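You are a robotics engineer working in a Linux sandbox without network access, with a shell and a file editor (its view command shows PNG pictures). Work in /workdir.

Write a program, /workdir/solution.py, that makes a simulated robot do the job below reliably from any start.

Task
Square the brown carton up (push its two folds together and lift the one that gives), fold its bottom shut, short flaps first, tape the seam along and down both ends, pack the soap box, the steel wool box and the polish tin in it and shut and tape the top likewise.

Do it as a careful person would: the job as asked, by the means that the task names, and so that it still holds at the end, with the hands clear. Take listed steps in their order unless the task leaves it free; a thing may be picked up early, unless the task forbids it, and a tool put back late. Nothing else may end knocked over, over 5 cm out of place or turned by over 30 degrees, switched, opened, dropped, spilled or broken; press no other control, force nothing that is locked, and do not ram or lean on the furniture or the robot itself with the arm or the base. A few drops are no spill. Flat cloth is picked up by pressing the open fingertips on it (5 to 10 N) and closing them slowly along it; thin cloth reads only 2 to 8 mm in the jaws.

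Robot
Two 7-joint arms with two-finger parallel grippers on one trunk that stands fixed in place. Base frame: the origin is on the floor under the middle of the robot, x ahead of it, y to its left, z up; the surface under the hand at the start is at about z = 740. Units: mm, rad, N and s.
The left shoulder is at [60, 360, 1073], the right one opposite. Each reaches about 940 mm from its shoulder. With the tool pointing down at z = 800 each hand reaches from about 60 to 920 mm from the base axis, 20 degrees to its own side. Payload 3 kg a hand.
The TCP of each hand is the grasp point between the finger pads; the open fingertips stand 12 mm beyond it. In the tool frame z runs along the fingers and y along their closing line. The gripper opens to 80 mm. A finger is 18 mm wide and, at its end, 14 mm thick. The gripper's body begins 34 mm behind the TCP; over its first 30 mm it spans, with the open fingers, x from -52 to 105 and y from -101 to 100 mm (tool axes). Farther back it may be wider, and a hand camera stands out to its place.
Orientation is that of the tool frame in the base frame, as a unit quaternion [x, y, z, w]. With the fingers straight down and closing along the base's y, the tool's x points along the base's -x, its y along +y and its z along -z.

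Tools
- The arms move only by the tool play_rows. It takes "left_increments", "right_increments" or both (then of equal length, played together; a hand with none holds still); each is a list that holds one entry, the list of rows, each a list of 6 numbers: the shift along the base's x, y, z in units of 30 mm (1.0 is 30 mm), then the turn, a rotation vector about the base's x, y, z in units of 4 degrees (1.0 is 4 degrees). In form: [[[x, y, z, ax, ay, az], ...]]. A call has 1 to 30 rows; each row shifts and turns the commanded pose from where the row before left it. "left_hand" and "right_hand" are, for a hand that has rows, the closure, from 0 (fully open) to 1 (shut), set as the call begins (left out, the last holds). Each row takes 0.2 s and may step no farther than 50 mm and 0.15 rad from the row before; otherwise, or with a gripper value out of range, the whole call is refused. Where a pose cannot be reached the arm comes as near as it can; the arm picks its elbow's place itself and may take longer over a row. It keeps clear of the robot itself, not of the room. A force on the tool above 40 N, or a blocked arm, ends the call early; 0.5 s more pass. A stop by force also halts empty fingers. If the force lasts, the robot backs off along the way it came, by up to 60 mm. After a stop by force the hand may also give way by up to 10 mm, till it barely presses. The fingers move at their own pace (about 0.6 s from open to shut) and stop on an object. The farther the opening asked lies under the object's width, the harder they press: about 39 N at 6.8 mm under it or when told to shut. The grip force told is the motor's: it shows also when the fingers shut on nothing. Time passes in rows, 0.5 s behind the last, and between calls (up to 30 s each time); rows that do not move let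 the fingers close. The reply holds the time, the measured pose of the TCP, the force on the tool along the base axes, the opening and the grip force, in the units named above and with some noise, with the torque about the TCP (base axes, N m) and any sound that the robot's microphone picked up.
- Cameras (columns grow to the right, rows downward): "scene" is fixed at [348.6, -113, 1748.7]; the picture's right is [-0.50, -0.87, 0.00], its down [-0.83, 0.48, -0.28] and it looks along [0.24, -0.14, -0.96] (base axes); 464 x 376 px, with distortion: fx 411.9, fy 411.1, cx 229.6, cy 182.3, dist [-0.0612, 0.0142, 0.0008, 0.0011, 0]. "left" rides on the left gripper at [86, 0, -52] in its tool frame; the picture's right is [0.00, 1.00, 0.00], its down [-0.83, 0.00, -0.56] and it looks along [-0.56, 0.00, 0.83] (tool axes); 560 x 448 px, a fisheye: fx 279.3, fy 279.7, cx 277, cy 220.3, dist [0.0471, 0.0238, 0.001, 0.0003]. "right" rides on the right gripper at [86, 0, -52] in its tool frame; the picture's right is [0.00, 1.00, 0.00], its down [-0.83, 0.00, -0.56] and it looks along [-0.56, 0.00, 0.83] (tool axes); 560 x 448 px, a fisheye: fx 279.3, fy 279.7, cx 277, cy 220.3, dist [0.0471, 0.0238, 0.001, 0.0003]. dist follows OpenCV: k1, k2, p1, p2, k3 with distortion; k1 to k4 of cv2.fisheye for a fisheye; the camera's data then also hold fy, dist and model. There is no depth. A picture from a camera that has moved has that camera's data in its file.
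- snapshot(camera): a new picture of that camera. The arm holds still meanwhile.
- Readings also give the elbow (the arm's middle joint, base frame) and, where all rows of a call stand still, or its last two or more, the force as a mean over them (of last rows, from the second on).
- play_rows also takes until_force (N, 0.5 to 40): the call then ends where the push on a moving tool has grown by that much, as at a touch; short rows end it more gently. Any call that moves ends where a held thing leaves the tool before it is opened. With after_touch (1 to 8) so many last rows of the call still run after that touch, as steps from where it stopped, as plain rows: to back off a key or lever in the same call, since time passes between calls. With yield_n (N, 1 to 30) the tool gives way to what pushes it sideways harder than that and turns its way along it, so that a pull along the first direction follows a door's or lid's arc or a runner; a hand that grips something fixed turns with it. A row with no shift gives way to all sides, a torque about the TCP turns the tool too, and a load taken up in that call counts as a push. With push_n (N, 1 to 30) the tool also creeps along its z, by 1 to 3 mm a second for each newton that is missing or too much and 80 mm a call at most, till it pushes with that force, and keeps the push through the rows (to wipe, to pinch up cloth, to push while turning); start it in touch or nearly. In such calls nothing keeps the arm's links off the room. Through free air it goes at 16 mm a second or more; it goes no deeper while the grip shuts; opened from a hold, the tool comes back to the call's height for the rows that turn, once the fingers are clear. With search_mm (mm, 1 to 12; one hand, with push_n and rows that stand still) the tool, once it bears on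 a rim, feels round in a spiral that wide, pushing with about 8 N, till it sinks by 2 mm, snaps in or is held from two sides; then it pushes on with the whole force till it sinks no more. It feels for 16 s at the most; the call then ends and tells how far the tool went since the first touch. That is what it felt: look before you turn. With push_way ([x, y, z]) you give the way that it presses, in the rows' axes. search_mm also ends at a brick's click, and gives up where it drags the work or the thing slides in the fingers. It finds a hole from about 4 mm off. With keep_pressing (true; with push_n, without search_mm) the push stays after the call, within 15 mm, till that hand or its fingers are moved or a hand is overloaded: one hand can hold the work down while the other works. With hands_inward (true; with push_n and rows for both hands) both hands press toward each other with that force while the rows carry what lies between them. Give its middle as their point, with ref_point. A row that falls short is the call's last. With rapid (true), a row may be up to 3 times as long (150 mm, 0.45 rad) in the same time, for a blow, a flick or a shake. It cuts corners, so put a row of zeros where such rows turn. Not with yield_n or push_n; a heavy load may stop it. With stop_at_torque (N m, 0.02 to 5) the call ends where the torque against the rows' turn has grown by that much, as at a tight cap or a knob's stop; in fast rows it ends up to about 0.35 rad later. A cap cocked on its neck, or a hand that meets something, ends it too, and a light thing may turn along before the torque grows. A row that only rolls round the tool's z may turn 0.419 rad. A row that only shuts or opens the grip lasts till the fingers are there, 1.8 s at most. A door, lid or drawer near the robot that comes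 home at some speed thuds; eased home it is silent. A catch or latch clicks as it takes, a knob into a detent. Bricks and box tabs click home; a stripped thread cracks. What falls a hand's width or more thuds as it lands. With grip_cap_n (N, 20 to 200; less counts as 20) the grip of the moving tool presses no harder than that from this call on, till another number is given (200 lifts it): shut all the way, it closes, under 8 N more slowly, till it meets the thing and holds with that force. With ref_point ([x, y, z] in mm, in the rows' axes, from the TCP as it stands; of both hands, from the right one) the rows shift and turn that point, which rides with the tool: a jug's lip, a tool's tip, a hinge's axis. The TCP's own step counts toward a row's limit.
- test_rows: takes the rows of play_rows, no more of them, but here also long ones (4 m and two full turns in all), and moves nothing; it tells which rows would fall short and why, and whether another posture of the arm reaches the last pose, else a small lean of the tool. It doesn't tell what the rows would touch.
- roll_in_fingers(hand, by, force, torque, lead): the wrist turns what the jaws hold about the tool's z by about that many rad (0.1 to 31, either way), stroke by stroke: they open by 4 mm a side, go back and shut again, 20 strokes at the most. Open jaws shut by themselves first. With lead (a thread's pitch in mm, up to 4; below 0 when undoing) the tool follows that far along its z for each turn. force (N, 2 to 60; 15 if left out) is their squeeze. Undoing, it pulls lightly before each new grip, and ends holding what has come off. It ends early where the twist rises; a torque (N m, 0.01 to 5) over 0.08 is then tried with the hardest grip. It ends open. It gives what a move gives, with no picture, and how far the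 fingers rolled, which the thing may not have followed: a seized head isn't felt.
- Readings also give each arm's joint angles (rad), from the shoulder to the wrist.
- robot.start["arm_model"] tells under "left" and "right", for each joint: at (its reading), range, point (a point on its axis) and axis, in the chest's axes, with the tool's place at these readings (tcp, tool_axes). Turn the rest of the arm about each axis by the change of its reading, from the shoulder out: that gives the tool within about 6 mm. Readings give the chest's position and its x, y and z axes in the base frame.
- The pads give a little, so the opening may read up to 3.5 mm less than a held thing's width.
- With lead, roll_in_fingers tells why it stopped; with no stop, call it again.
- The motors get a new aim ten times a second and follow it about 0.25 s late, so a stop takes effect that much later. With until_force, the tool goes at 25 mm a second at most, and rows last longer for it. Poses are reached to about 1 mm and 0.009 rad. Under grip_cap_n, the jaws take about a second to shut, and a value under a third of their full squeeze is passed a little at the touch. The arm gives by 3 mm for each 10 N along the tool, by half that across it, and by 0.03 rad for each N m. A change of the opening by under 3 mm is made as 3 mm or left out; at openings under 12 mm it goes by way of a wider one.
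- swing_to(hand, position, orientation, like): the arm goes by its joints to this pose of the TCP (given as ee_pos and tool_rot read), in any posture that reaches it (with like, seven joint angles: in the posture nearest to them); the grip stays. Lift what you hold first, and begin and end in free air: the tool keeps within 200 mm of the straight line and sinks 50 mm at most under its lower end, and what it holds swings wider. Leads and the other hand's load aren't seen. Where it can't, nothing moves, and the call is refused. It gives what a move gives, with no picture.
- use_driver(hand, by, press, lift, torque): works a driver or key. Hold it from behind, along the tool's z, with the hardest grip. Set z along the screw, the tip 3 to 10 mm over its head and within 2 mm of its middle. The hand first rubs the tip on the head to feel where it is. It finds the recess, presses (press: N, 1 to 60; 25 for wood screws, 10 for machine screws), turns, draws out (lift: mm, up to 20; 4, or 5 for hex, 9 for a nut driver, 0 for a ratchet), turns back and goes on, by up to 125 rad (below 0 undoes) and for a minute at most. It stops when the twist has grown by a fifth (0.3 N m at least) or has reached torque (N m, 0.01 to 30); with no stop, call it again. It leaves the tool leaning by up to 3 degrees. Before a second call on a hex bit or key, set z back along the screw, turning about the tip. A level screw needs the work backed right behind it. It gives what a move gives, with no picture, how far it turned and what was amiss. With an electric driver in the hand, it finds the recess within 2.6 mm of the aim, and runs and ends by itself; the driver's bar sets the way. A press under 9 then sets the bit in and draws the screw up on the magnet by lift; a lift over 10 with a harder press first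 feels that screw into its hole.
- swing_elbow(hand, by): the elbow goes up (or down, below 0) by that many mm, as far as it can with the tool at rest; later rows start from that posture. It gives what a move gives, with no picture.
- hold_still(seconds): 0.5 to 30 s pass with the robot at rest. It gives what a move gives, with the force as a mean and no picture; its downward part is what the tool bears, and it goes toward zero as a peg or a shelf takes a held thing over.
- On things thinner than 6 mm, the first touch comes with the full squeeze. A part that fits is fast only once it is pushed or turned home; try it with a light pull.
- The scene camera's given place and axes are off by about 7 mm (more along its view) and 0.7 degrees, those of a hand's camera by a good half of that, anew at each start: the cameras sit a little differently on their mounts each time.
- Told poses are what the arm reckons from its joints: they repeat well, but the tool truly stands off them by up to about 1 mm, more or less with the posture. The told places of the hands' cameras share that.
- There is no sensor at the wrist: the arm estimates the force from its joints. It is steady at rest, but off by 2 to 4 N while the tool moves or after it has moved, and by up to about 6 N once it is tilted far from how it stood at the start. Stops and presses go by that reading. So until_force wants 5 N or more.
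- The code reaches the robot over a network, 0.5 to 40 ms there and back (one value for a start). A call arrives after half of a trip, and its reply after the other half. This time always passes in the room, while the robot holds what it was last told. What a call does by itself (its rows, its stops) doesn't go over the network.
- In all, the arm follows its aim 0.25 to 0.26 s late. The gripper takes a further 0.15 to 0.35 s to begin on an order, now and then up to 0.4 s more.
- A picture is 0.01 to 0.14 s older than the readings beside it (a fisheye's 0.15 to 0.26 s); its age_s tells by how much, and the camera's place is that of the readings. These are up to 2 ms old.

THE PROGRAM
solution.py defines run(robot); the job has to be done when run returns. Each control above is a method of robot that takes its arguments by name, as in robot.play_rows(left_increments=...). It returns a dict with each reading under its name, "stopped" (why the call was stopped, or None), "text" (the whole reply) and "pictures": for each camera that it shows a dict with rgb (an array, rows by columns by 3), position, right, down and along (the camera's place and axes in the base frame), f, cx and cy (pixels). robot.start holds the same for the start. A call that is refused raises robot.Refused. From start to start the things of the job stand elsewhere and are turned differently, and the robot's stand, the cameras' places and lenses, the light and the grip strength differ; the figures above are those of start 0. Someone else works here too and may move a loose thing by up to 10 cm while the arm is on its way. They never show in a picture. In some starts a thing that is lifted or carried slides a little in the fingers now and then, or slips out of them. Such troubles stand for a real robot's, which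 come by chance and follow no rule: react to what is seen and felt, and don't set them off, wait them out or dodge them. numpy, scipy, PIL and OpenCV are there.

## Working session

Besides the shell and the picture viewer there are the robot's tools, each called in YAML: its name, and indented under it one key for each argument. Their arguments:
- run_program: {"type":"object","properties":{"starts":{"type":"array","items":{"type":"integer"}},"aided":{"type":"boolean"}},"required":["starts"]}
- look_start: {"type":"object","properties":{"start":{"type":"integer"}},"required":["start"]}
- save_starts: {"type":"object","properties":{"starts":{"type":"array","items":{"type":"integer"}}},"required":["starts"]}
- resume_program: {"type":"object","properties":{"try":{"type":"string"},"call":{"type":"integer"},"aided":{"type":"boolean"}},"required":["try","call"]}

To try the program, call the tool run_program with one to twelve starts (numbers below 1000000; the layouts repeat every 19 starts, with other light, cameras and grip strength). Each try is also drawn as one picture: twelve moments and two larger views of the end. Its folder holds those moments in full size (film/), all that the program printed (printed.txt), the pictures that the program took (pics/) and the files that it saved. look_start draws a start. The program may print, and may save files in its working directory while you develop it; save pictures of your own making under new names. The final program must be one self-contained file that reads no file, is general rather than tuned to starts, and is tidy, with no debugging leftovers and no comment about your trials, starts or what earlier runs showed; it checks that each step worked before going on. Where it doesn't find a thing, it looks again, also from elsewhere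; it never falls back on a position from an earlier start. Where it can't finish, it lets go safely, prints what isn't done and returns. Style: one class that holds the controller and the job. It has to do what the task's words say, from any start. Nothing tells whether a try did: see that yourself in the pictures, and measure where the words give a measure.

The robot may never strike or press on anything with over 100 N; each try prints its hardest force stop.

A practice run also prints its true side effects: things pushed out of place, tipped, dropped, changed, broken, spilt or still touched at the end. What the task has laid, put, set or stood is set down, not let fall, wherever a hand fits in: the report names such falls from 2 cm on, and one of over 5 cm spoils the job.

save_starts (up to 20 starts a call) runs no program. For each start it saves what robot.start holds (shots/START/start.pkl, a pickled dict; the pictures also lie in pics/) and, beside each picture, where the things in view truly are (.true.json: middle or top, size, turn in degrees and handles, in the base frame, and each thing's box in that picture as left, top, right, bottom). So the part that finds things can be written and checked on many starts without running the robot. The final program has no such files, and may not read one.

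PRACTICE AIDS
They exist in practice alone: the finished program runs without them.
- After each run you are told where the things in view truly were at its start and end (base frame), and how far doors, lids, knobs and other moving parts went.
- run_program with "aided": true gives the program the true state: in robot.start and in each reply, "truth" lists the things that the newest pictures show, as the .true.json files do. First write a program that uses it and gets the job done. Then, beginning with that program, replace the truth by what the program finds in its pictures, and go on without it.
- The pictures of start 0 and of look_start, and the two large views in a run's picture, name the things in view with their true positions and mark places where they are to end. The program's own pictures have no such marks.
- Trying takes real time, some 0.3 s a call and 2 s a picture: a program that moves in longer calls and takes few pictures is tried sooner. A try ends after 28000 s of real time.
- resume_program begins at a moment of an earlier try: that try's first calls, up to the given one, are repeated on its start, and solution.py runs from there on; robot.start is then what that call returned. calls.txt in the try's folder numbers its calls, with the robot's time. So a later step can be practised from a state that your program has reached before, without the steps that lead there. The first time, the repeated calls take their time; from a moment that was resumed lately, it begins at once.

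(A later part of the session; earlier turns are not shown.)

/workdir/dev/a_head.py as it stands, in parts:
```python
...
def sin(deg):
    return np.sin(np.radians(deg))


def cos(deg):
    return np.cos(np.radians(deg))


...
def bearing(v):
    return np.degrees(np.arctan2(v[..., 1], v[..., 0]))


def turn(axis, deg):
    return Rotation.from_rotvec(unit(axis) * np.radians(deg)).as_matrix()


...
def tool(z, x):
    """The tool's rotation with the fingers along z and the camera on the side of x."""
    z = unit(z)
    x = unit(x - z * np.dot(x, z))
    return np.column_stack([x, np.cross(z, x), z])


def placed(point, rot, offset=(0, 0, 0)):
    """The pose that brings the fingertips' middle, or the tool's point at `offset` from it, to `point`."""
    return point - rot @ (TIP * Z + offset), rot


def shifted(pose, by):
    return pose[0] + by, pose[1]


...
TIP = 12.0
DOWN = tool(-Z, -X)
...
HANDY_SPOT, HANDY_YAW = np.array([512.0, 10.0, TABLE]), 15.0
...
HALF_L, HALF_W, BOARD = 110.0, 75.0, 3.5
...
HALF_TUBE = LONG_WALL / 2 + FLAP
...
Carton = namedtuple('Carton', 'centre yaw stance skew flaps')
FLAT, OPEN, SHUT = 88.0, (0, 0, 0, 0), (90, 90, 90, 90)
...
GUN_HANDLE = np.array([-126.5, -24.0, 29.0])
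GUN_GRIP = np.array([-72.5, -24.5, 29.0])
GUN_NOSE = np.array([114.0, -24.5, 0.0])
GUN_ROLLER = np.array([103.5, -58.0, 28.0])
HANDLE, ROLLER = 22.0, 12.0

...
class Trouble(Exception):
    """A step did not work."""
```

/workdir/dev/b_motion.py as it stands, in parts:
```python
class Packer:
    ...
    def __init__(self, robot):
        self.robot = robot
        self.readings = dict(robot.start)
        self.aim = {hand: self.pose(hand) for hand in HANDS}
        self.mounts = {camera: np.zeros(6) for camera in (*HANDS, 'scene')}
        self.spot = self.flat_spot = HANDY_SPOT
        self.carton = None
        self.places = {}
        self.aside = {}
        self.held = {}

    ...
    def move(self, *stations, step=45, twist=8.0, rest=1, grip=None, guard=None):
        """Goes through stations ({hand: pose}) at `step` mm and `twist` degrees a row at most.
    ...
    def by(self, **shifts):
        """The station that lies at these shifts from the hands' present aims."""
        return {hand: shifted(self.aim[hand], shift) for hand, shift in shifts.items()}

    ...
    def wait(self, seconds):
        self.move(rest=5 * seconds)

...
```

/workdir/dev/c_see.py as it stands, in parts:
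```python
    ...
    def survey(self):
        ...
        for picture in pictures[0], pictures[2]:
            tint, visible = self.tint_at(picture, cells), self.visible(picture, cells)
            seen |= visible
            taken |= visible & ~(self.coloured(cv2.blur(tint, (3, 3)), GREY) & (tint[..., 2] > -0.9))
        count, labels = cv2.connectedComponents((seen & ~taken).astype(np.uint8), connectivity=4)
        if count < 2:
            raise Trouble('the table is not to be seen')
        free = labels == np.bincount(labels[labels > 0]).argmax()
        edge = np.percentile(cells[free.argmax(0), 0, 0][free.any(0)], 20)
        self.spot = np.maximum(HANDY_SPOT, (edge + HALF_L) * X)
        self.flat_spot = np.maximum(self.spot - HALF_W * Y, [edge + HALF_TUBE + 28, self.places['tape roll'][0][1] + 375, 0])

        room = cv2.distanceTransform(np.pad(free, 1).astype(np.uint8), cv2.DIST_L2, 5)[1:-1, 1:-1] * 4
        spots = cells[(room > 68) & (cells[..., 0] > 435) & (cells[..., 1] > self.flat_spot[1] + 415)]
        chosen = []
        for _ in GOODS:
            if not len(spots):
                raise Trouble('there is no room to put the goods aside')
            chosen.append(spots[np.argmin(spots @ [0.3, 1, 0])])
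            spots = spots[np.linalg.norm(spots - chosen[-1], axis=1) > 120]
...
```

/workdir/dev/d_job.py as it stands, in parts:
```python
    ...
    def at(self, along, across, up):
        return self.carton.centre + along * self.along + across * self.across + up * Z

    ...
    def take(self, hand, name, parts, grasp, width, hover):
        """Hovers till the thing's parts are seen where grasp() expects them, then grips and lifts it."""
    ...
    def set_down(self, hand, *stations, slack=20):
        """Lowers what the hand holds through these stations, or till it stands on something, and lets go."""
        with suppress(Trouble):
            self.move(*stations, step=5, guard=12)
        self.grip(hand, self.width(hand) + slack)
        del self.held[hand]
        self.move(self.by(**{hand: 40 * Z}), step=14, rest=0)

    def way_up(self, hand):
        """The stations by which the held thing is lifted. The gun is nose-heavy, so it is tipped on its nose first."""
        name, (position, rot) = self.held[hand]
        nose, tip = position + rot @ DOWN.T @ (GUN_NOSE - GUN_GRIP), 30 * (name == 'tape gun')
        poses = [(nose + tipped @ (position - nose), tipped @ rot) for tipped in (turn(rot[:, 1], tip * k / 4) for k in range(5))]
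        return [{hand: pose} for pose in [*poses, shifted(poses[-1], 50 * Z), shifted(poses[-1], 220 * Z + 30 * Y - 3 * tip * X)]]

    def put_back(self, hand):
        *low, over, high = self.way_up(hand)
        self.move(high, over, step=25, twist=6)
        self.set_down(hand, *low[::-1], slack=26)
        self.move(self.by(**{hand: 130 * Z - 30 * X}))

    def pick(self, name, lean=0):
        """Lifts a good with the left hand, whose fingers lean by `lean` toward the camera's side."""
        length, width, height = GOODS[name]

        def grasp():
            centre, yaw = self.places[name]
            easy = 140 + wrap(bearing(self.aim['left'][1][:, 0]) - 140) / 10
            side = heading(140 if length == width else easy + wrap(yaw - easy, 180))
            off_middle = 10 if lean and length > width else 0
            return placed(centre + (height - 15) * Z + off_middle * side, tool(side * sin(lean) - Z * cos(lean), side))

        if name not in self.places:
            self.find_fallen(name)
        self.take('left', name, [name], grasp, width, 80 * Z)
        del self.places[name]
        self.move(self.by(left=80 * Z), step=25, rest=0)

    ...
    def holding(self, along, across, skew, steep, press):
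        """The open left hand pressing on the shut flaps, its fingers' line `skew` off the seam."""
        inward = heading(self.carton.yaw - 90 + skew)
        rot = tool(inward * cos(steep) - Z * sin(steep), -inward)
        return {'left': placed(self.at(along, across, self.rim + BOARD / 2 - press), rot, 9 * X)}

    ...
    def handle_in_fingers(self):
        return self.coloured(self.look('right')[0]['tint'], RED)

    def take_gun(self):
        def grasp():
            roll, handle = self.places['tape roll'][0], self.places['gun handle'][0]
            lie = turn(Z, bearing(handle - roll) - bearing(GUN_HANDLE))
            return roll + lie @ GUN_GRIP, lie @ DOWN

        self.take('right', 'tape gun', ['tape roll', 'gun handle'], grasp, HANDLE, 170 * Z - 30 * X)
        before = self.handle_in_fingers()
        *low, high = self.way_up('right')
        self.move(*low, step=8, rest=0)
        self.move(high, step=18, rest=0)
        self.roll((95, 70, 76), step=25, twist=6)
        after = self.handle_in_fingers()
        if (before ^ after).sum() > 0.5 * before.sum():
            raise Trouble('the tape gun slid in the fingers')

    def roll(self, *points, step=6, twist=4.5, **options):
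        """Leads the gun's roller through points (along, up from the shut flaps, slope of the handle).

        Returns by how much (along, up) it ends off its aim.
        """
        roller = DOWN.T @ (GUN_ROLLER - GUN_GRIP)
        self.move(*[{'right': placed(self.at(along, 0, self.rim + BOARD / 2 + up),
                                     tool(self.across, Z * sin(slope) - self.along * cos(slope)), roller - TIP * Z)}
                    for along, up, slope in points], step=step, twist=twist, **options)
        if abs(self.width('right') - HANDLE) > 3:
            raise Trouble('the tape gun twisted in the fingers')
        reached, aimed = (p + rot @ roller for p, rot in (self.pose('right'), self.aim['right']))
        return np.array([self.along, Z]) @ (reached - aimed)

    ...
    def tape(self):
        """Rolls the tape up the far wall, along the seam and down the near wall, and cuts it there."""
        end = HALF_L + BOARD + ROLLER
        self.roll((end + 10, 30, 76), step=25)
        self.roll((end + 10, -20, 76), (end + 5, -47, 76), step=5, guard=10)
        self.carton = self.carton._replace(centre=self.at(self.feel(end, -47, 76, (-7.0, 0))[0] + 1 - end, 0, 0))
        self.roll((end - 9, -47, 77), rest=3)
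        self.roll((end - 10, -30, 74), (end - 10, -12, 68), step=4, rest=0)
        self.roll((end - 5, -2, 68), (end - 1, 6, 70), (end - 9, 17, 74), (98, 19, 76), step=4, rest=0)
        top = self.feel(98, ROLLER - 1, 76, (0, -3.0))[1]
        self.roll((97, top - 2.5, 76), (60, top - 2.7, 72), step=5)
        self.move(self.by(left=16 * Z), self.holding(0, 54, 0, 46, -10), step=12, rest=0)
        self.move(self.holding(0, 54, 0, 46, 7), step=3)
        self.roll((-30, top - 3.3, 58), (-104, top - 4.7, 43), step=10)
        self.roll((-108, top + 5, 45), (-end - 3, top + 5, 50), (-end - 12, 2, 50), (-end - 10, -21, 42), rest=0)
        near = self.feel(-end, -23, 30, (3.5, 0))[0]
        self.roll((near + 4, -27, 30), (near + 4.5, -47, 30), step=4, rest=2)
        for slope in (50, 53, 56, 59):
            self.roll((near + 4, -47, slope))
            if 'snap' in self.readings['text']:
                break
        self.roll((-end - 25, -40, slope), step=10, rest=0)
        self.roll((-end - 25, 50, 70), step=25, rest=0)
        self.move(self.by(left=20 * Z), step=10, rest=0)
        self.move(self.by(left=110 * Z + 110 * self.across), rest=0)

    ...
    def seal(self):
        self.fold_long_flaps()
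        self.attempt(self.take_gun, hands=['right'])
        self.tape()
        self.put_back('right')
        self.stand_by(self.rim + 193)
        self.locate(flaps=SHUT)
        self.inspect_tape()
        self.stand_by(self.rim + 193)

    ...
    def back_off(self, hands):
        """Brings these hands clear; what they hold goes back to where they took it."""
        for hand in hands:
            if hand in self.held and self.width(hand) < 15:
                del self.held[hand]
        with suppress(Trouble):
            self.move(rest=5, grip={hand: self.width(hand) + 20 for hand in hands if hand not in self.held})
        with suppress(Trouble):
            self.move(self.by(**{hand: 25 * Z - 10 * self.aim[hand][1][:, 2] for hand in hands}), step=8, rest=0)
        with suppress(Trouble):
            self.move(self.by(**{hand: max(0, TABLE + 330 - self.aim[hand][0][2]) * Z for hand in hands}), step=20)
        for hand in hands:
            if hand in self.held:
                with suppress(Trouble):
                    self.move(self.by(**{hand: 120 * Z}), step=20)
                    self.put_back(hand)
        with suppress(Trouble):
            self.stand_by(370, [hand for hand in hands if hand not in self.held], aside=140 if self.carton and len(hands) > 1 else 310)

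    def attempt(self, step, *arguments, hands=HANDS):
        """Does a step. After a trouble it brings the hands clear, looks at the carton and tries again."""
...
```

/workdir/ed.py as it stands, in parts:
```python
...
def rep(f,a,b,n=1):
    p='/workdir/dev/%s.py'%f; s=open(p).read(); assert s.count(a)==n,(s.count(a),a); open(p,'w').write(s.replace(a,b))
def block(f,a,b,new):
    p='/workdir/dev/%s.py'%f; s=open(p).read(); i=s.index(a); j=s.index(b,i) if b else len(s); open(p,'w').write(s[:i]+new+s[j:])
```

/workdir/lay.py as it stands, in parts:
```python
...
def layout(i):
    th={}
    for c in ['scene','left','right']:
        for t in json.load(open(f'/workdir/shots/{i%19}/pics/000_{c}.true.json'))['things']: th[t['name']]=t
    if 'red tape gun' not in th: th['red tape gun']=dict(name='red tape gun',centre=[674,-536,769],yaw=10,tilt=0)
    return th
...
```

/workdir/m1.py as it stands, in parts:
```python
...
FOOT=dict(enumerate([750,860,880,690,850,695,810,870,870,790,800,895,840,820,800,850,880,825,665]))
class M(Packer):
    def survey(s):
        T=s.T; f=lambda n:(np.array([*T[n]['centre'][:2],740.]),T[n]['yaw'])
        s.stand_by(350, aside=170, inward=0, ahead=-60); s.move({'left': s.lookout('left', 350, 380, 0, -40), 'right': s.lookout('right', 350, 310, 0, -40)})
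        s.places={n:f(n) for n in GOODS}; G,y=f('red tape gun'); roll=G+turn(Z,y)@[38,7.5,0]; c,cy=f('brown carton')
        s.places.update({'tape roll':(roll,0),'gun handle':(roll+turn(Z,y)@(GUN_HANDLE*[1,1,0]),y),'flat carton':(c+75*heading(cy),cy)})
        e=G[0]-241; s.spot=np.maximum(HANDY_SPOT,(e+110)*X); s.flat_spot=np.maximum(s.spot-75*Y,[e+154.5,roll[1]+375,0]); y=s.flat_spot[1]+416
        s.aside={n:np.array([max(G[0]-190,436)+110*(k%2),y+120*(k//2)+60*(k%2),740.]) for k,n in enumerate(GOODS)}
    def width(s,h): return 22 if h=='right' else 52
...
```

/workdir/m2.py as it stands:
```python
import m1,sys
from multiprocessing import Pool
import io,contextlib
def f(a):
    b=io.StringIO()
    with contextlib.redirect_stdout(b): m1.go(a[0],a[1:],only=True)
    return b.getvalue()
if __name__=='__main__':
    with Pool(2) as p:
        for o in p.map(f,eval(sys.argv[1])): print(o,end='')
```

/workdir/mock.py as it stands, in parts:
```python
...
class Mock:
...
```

```bash
cd /workdir; cp -r dev old/dev_044; cat > t.py <<'E'
from ed import *
rep('a_head','''        self.spot = self.flat_spot = HANDY_SPOT
        self.carton = None
''','''        self.spot = self.flat_spot = HANDY_SPOT
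        self.edge = self.carton = self.gun_home = None
''') if 'self.spot = self.flat_spot' in open('dev/a_head.py').read() else rep('b_motion','''        self.spot = self.flat_spot = HANDY_SPOT
        self.carton = None
''','''        self.spot = self.flat_spot = HANDY_SPOT
        self.edge = self.carton = self.gun_home = None
''')
rep('c_see','''        edge = np.percentile(cells[free.argmax(0), 0, 0][free.any(0)], 20)
        self.spot = np.maximum(HANDY_SPOT, (edge + HALF_L) * X)
        self.flat_spot = np.maximum(self.spot - HALF_W * Y, [edge + HALF_TUBE + 28, self.places['tape roll'][0][1] + 375, 0])
''','''        self.edge = np.percentile(cells[free.argmax(0), 0, 0][free.any(0)], 20)
        self.spot = np.maximum(HANDY_SPOT, (self.edge + HALF_L) * X)
        self.flat_spot = np.maximum(self.spot - HALF_W * Y, [self.edge + HALF_TUBE + 28, self.places['tape roll'][0][1] + 375, 0])
''')
block('d_job','    def way_up(self, hand):','    def pick(self, name, lean=0):','''    def put_back(self, hand):
        """Sets what the hand holds down where it came from."""
        name, grasp = self.held[hand]
        low, high = self.gun_way(self.gun_home) if name == 'tape gun' else ([grasp], [shifted(grasp, up * Z) for up in (50, 220)])
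        self.move(*[{hand: pose} for pose in high[::-1]], step=25, twist=6)
        self.set_down(hand, *[{hand: pose} for pose in low[::-1]], slack=26)
        self.move(self.by(**{hand: 130 * Z - 30 * X}))

''')
block('d_job','    def take_gun(self):','        if abs(self.width(\'right\') - HANDLE) > 3:','''    def gun_at(self, along, up, slope, across=0):
        """The hand's pose that has the gun's roller there, `up` from the shut flaps, and its handle at `slope`."""
        return placed(self.at(along, across, self.rim + BOARD / 2 + up),
                      tool(self.across, Z * sin(slope) - self.along * cos(slope)), ROLLER_IN_HAND - TIP * Z)

    def gun_way(self, grasp):
        """The poses that tip the nose-heavy gun on its nose, and those that carry it over the table to the carton."""
        position, rot = grasp
        nose = position + rot @ DOWN.T @ (GUN_NOSE - GUN_GRIP)
        tipping = [(nose + tipped @ (position - nose), tipped @ rot) for tipped in (turn(rot[:, 1], 7.5 * k) for k in range(5))]
        (x, y, z), rot = shifted(tipping[-1], 40 * Z)
        lane, beside = self.edge + 160, self.spot[1] - 300
        return tipping, [*[(np.array([*point, z]), rot) for point in ((x, y), (lane, y), (lane, beside))],
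                         (np.array([lane, beside, z]), turn(self.across, 30) @ tool(-Z, -self.along)), self.gun_at(20, 45, 76, -140)]

    def take_gun(self):
        def grasp():
            roll, handle = self.places['tape roll'][0], self.places['gun handle'][0]
            lie = turn(Z, bearing(handle - roll) - bearing(GUN_HANDLE))
            return roll + lie @ GUN_GRIP, lie @ DOWN

        self.take('right', 'tape gun', ['tape roll', 'gun handle'], grasp, HANDLE, 170 * Z - 30 * X)
        self.gun_home = self.gun_home or grasp()
        before = self.handle_in_fingers()
        tipping, (lifted, *carrying) = self.gun_way(grasp())
        self.move(*[{'right': pose} for pose in (*tipping, lifted)], step=8, rest=0)
        self.move(*[{'right': pose} for pose in carrying], step=22, twist=6)
        if (before ^ self.handle_in_fingers()).sum() > 0.5 * before.sum():
            raise Trouble('the tape gun slid in the fingers')

    def stow_gun(self):
        if 'right' not in self.held:
            self.take_gun()
        self.put_back('right')

    def roll(self, *points, step=6, twist=4.5, **options):
        """Leads the gun's roller through points (along, up, slope). Returns by how much (along, up) it ends off its aim."""
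        self.move(*[{'right': self.gun_at(*point)} for point in points], step=step, twist=twist, **options)
''')
rep('d_job',"p + rot @ roller for p","p + rot @ ROLLER_IN_HAND for p")
rep('a_head',"GUN_ROLLER = np.array([103.5, -58.0, 28.0])\n","ROLLER_IN_HAND = DOWN.T @ ([103.5, -58.0, 28.0] - GUN_GRIP)\n")
rep('d_job',"        self.roll((end + 10, 30, 76), step=25)\n","        self.move(self.holding(-48, 0, 26, 60, 6), step=3, rest=0)\n        self.roll((95, 45, 76), (end + 10, 30, 76), step=25)\n")
rep('d_job',"        self.tape()\n        self.put_back('right')\n","        self.tape()\n        self.attempt(self.stow_gun, hands=['right'])\n")
rep('d_job','''        for hand in hands:
            if hand in self.held and self.width(hand) < 15:
''','''        with suppress(Trouble):
            self.wait(1)
        for hand in hands:
            if hand in self.held and self.width(hand) < 15:
''')
E
python3 t.py; cat ed.py; cat mock.py
```

```text
"""from ed import *; rep('d_job', old, new)"""
def rep(f,a,b,n=1):
    p='/workdir/dev/%s.py'%f; s=open(p).read(); assert s.count(a)==n,(s.count(a),a); open(p,'w').write(s.replace(a,b))
def block(f,a,b,new):
    p='/workdir/dev/%s.py'%f; s=open(p).read(); i=s.index(a); j=s.index(b,i) if b else len(s); open(p,'w').write(s[:i]+new+s[j:])
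"""offline kinematic mock: joint margins and capsule clearances per step"""
import numpy as np, kin, pickle, sys, inspect
from scipy.spatial.transform import Rotation as Rot
np.set_printoptions(precision=2,suppress=True,linewidth=200)
def seg(a,b,r,n): return [np.r_[a+(b-a)*t,r] for t in np.linspace(0,1,n)]
HAND=np.array([[0,y,-z,20 if abs(y)>50 else 27] for y in (-81,-54,-27,0,27,54,81) for z in (57,85)]+[[96,0,-71,18],[55,0,-88,6],[-38,0,-60,14],[-38,0,-72,14],[48,48,-136,22]],float)
GUN=np.array([[u,0,0,16] for u in range(-10,110,20)]+[[-76+27*np.cos(t),24.5+27*np.sin(t),0,32] for t in np.arange(6)*1.047],float)
def spheres(arm,q,gun=False):
    p,R,P,A=arm.fk(q); S=[]
    if arm.h=='left': A=-A
    S+=seg(P[0],P[2],65,5)+seg(P[3]-A[3]*55,P[3]+A[3]*55,62,3)
    S+=seg(P[4]-A[4]*330,P[4]-A[4]*210,60,3)+seg(P[4]-A[4]*200-A[5]*-80,P[4]-A[5]*-80,32,5)+seg(P[4]-A[5]*10,P[4]+A[5]*70,52,3)
    S+=seg(p-R[:,2]*150,p-R[:,2]*260,48,4)
    H=np.vstack([HAND,GUN]) if gun else HAND
    return np.vstack([S,np.c_[p+H[:,:3]@R.T,H[:,3]]])
NAMES=['upper']*5+['elbow']*3+['fore']*8+['wrist']*3+['l7']*4+['bar']*14+['cam']*2+['block']*2+['bulge']+['handle']*6+['roll']*6
class Mock:
    class Refused(Exception): pass
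    def __init__(s,i):
        s.start=pickle.load(open(f'/workdir/shots/{i}/start.pkl','rb')); s.arm={h:kin.Arm(h) for h in ('left','right')}
        s.q={h:np.array(s.start[h+'_joint angles']) for h in s.arm}
        s.cmd={h:(np.array(s.start[h+'_ee_pos']),Rot.from_quat(s.start[h+'_tool_rot']).as_matrix()) for h in s.arm}
        s.w={h:80 for h in s.arm}; s.t=0; s.rec={}; s.tag='start'; s.calls=0; s.trace=[]; s.obst={}
    def reply(s,text=''):
        o={'stopped':None,'text':text,'t':s.t}
        for h in s.arm:
            o.update({h+'_ee_pos':s.cmd[h][0],h+'_tool_rot':Rot.from_matrix(s.cmd[h][1]).as_quat(),h+'_force':[0,0,0],h+'_moment':[0,0,0],h+'_width':s.w[h],h+'_joint angles':s.q[h].copy()})
        return o
    def low(s,k,v,info):
        r=s.rec.setdefault(s.tag,{'t':s.t})
        if k not in r or v<r[k][0]: r[k]=(v,info)
    def check(s):
        S={h:spheres(s.arm[h],s.q[h],h=='right' and s.w[h]==0) for h in s.arm}; L,R=S['left'],S['right']
        D=np.linalg.norm(L[:,None,:3]-R[None,:,:3],axis=2)-L[:,None,3]-R[None,:,3]; i,j=np.unravel_index(D.argmin(),D.shape)
        s.low('arms',D.min(),NAMES[i]+'/'+NAMES[j]); y=R[:,1]-R[:,3]; s.low('ymin',y.min(),NAMES[y.argmin()])
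        for h in s.arm:
            m=s.arm[h].margin(s.q[h]); s.low(h[0]+'m',m.min(),'j%d'%(m.argmin()+1)); z=S[h][:,2]-S[h][:,3]-740; s.low('z',z.min(),h[0]+NAMES[z.argmin()])
        if s.obst:
            for h in s.arm:
                for nm,(c,R,half) in s.obst.items():
                    if nm=='gun' and h=='right' and 'seal' in s.tag: continue
                    d=np.linalg.norm(np.maximum(np.abs((S[h][:,:3]-c)@R)-half,0),axis=1)-S[h][:,3]; s.low('obs',d.min(),nm+'/'+h[0]+NAMES[d.argmin()])
        s.trace.append((s.tag,s.q['left'].copy(),s.q['right'].copy(),S))
    def play_rows(s,**k):
        n=max(len(k.get(h+'_increments',[[]])[0]) for h in s.arm); s.calls+=1
        for i in range(n):
            moved=False
            for h in s.arm:
                if h+'_increments' not in k: continue
                r=np.array(k[h+'_increments'][0][i]); assert np.linalg.norm(r[:3])*30<=50 and np.radians(np.linalg.norm(r[3:])*4)<=0.15,(s.tag,r)
                if h+'_hand' in k: s.w[h]=80*(1-k[h+'_hand'])
                if np.abs(r).max()<1e-6: continue
                moved=True; s.cmd[h]=(s.cmd[h][0]+30*r[:3],Rot.from_rotvec(r[3:]*4,degrees=True).as_matrix()@s.cmd[h][1])
                q0=s.q[h]; s.q[h],e=s.arm[h].ik(q0,*s.cmd[h]); s.low(h[0]+'err',-e,''); s.low('dq',-np.abs(q0-s.q[h]).max(),h[0])
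            if moved: s.check()
        s.t+=n*0.2+0.5
        return s.reply()
    def swing_elbow(s,hand,by):
        A=s.arm[hand]; q=s.q[hand]; s.calls+=1; s.t+=2
        for _ in range(60):
            p,R,P,Ax=A.fk(q); J=np.vstack([np.cross(Ax,p-P).T/1000,0.3*Ax.T]); n=np.linalg.svd(J)[2][-1]
            best=max((A.ik(q+d*0.06*n,*s.cmd[hand]) for d in (1,-1)),key=lambda c:A.fk(c[0])[2][3][2]-1000*(c[1]>0.5 or A.margin(c[0]).min()<min(0.03,A.margin(q).min())))
            if A.fk(best[0])[2][3][2]<=P[3][2]+0.05 or best[1]>0.5: break
            q=s.q[hand]=best[0]
        d=np.random.choice([-1,1])
        for _ in range(np.random.randint(s.wobble+1)):
            p,R,P,Ax=A.fk(q); J=np.vstack([np.cross(Ax,p-P).T/1000,0.3*Ax.T]); n=np.linalg.svd(J)[2][-1]; n*=np.sign(n[0])
            q=s.q[hand]=A.ik(q+d*0.1*n,*s.cmd[hand])[0]
        s.check(); return s.reply()
    def swing_to(s,hand,position,orientation,like):
        A=s.arm[hand]; s.cmd[hand]=(np.array(position),Rot.from_quat(orientation).as_matrix()); q=np.array(like); s.calls+=1; s.t+=1.5
        for _ in range(4): q=A.ik(q+0.7*(np.array(like)-q),*s.cmd[hand])[0]
        s.q[hand]=q; s.check(); return s.reply()
    wobble=0
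    def report(s,only=False):
        for t,r in s.rec.items():
            r.setdefault('dq',(0,''))
            bad=min(r.get('lerr',[0])[0],r.get('rerr',[0])[0])<-1 or r['arms'][0]<18 or min(r['lm'][0],r['rm'][0])<0.12 or r['z'][0]<-4 or r['dq'][0]<-0.7 or r['obs'][0]<8
            if only and not bad: continue
            print('%s %-16s t%4.0f L %.2f %s R %.2f %s err %.0f/%.0f arms %4.0f %-11s ymin %4.0f %-5s z %3.0f %-6s dq %.2f%s obs %3.0f %s'%('!' if bad else ' ',t,r['t'],*r['lm'],*r['rm'],-r.get('lerr',[0])[0],-r.get('rerr',[0])[0],*r['arms'],*r['ymin'],*r['z'],-r['dq'][0],r['dq'][1],*r['obs']))
```

```bash
cd /workdir; sed -i 's/e=G\[0\]-241; s.spot/s.edge=e=G[0]-241; s.spot/' m1.py; cat > gw.py <<'E'
import m1,lay,mock,numpy as np
from m1 import *
P=np.array([[u,v,w] for u,v in [(-153,-17),(153,-50),(141,-62),(130,-26),(141,-38)]+[(38+55*cos(a),7.5+55*sin(a)) for a in range(0,360,30)] for w in (0,58)])-[-34.5,-17,29]
P=P@DOWN
def dist(pts,c,R,h): return np.linalg.norm(np.maximum(np.abs((pts-c)@R)-h,0),axis=1).min()
for i in range(19):
  o=''
  for st in ('bottom up','upright'):
    r=mock.Mock(i); m=M(r); m.T=lay.layout(i); m.stand_by=m.move=lambda *a,**k:0; m.survey(); G=np.array(m.T['red tape gun']['centre'],float)
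    m.carton=Carton(m.spot,15.,st,0,SHUT); lie=turn(Z,10); g=(m.places['tape roll'][0]+lie@GUN_GRIP,lie@DOWN)
    lo,hi=m.gun_way(g); W=hi+[m.gun_at(95,45,76),m.gun_at(-150,50,70),hi[-1]]; d=np.full(4,999.)
    for a,b in zip(W,W[1:]):
        w=Rotation.from_matrix(b[1]@a[1].T).as_rotvec()
        for t in np.linspace(0,1,30):
            q=a[0]+(b[0]-a[0])*t+P@(Rotation.from_rotvec(w*t).as_matrix()@a[1]).T
            d=np.minimum(d,[q[:,2].min()-740,dist(q,m.at(0,0,m.rim/2),turn(Z,15),[114,79,m.rim/2+2]),dist(q,np.array([FOOT[i]+67,G[1]+370,873]),turn(Y,27),[2,260,149]),q[:,1].min()-(G[1]-175)])
    o+=' %s'%d.round()
  print(i,o,end=' |' if i%2==0 else '\n')
E
python3 gw.py; echo; python3 m2.py "[(18,0,0),(11,0,0),(6,0,0),(3,0,0)]" | grep -E "==|seal"
```

```text
0  [ 40.  34. 107. 137.] [ 40.  34. 107. 137.] |1  [ 40.  34. 116. 137.] [ 40.  34. 116. 137.]
2  [ 40.  34. 133. 137.] [ 40.  34. 133. 137.] |3  [ 40.  34.  98. 137.] [ 40.  34.  93. 137.]
4  [ 40.  34. 146. 137.] [ 40.  34. 146. 137.] |5  [ 40.  34.  58. 137.] [ 40.  34.  58. 137.]
6  [ 40.  34. 116. 137.] [ 40.  34. 116. 137.] |7  [ 40.  34. 125. 137.] [ 40.  34. 125. 137.]
8  [ 40.  34. 125. 137.] [ 40.  34. 125. 137.] |9  [ 40.  34. 140. 137.] [ 40.  34. 140. 137.]
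10  [ 40.  34. 146. 137.] [ 40.  34. 146. 137.] |11  [ 40.  34. 103. 137.] [ 40.  34. 103. 137.]
12  [ 40.  34.  98. 137.] [ 40.  34.  98. 137.] |13  [ 40.  34. 125. 137.] [ 40.  34. 125. 137.]
14  [ 40.  34. 107. 137.] [ 40.  34. 107. 137.] |15  [ 40.  34. 146. 137.] [ 40.  34. 146. 137.]
16  [ 40.  34. 161. 137.] [ 40.  34. 161. 137.] |17  [ 40.  34. 159. 137.] [ 40.  34. 159. 137.]
18  [ 40.  34.  75. 137.] [ 40.  34.  71. 137.] |
== 18 [498.  10. 740.] (0, 0) t 735 calls 309
! 6 seal           t 229 L 0.37 j4 R 0.09 j4 err 0/0 arms   28 block/roll  ymin -659 bar   z  -3 rroll  dq 0.60l obs  46 leaf/rroll
== 11 [579.  10. 740.] (0, 0) t 723 calls 307
! 13 seal          t 582 L 0.52 j4 R 0.34 j4 err 0/0 arms   13 wrist/wrist ymin -509 bar   z  -3 rroll  dq 0.37l obs  52 wall/rbar
== 6 [498.  10. 740.] (0, 0) t 724 calls 307
! 6 seal           t 223 L 0.37 j4 R 0.09 j4 err 0/0 arms   28 block/roll  ymin -541 elbow z  -3 rroll  dq 0.60l obs  20 wall/relbow
== 3 [498.  10. 740.] (0, 0) t 731 calls 309
! 6 seal           t 226 L 0.37 j4 R 0.09 j4 err 0/0 arms   29 block/roll  ymin -609 bar   z  -3 rroll  dq 0.60l obs  52 wall/rbar
```

```bash
cd /workdir; ./rs - 0 99
```

```text
(no output)
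```

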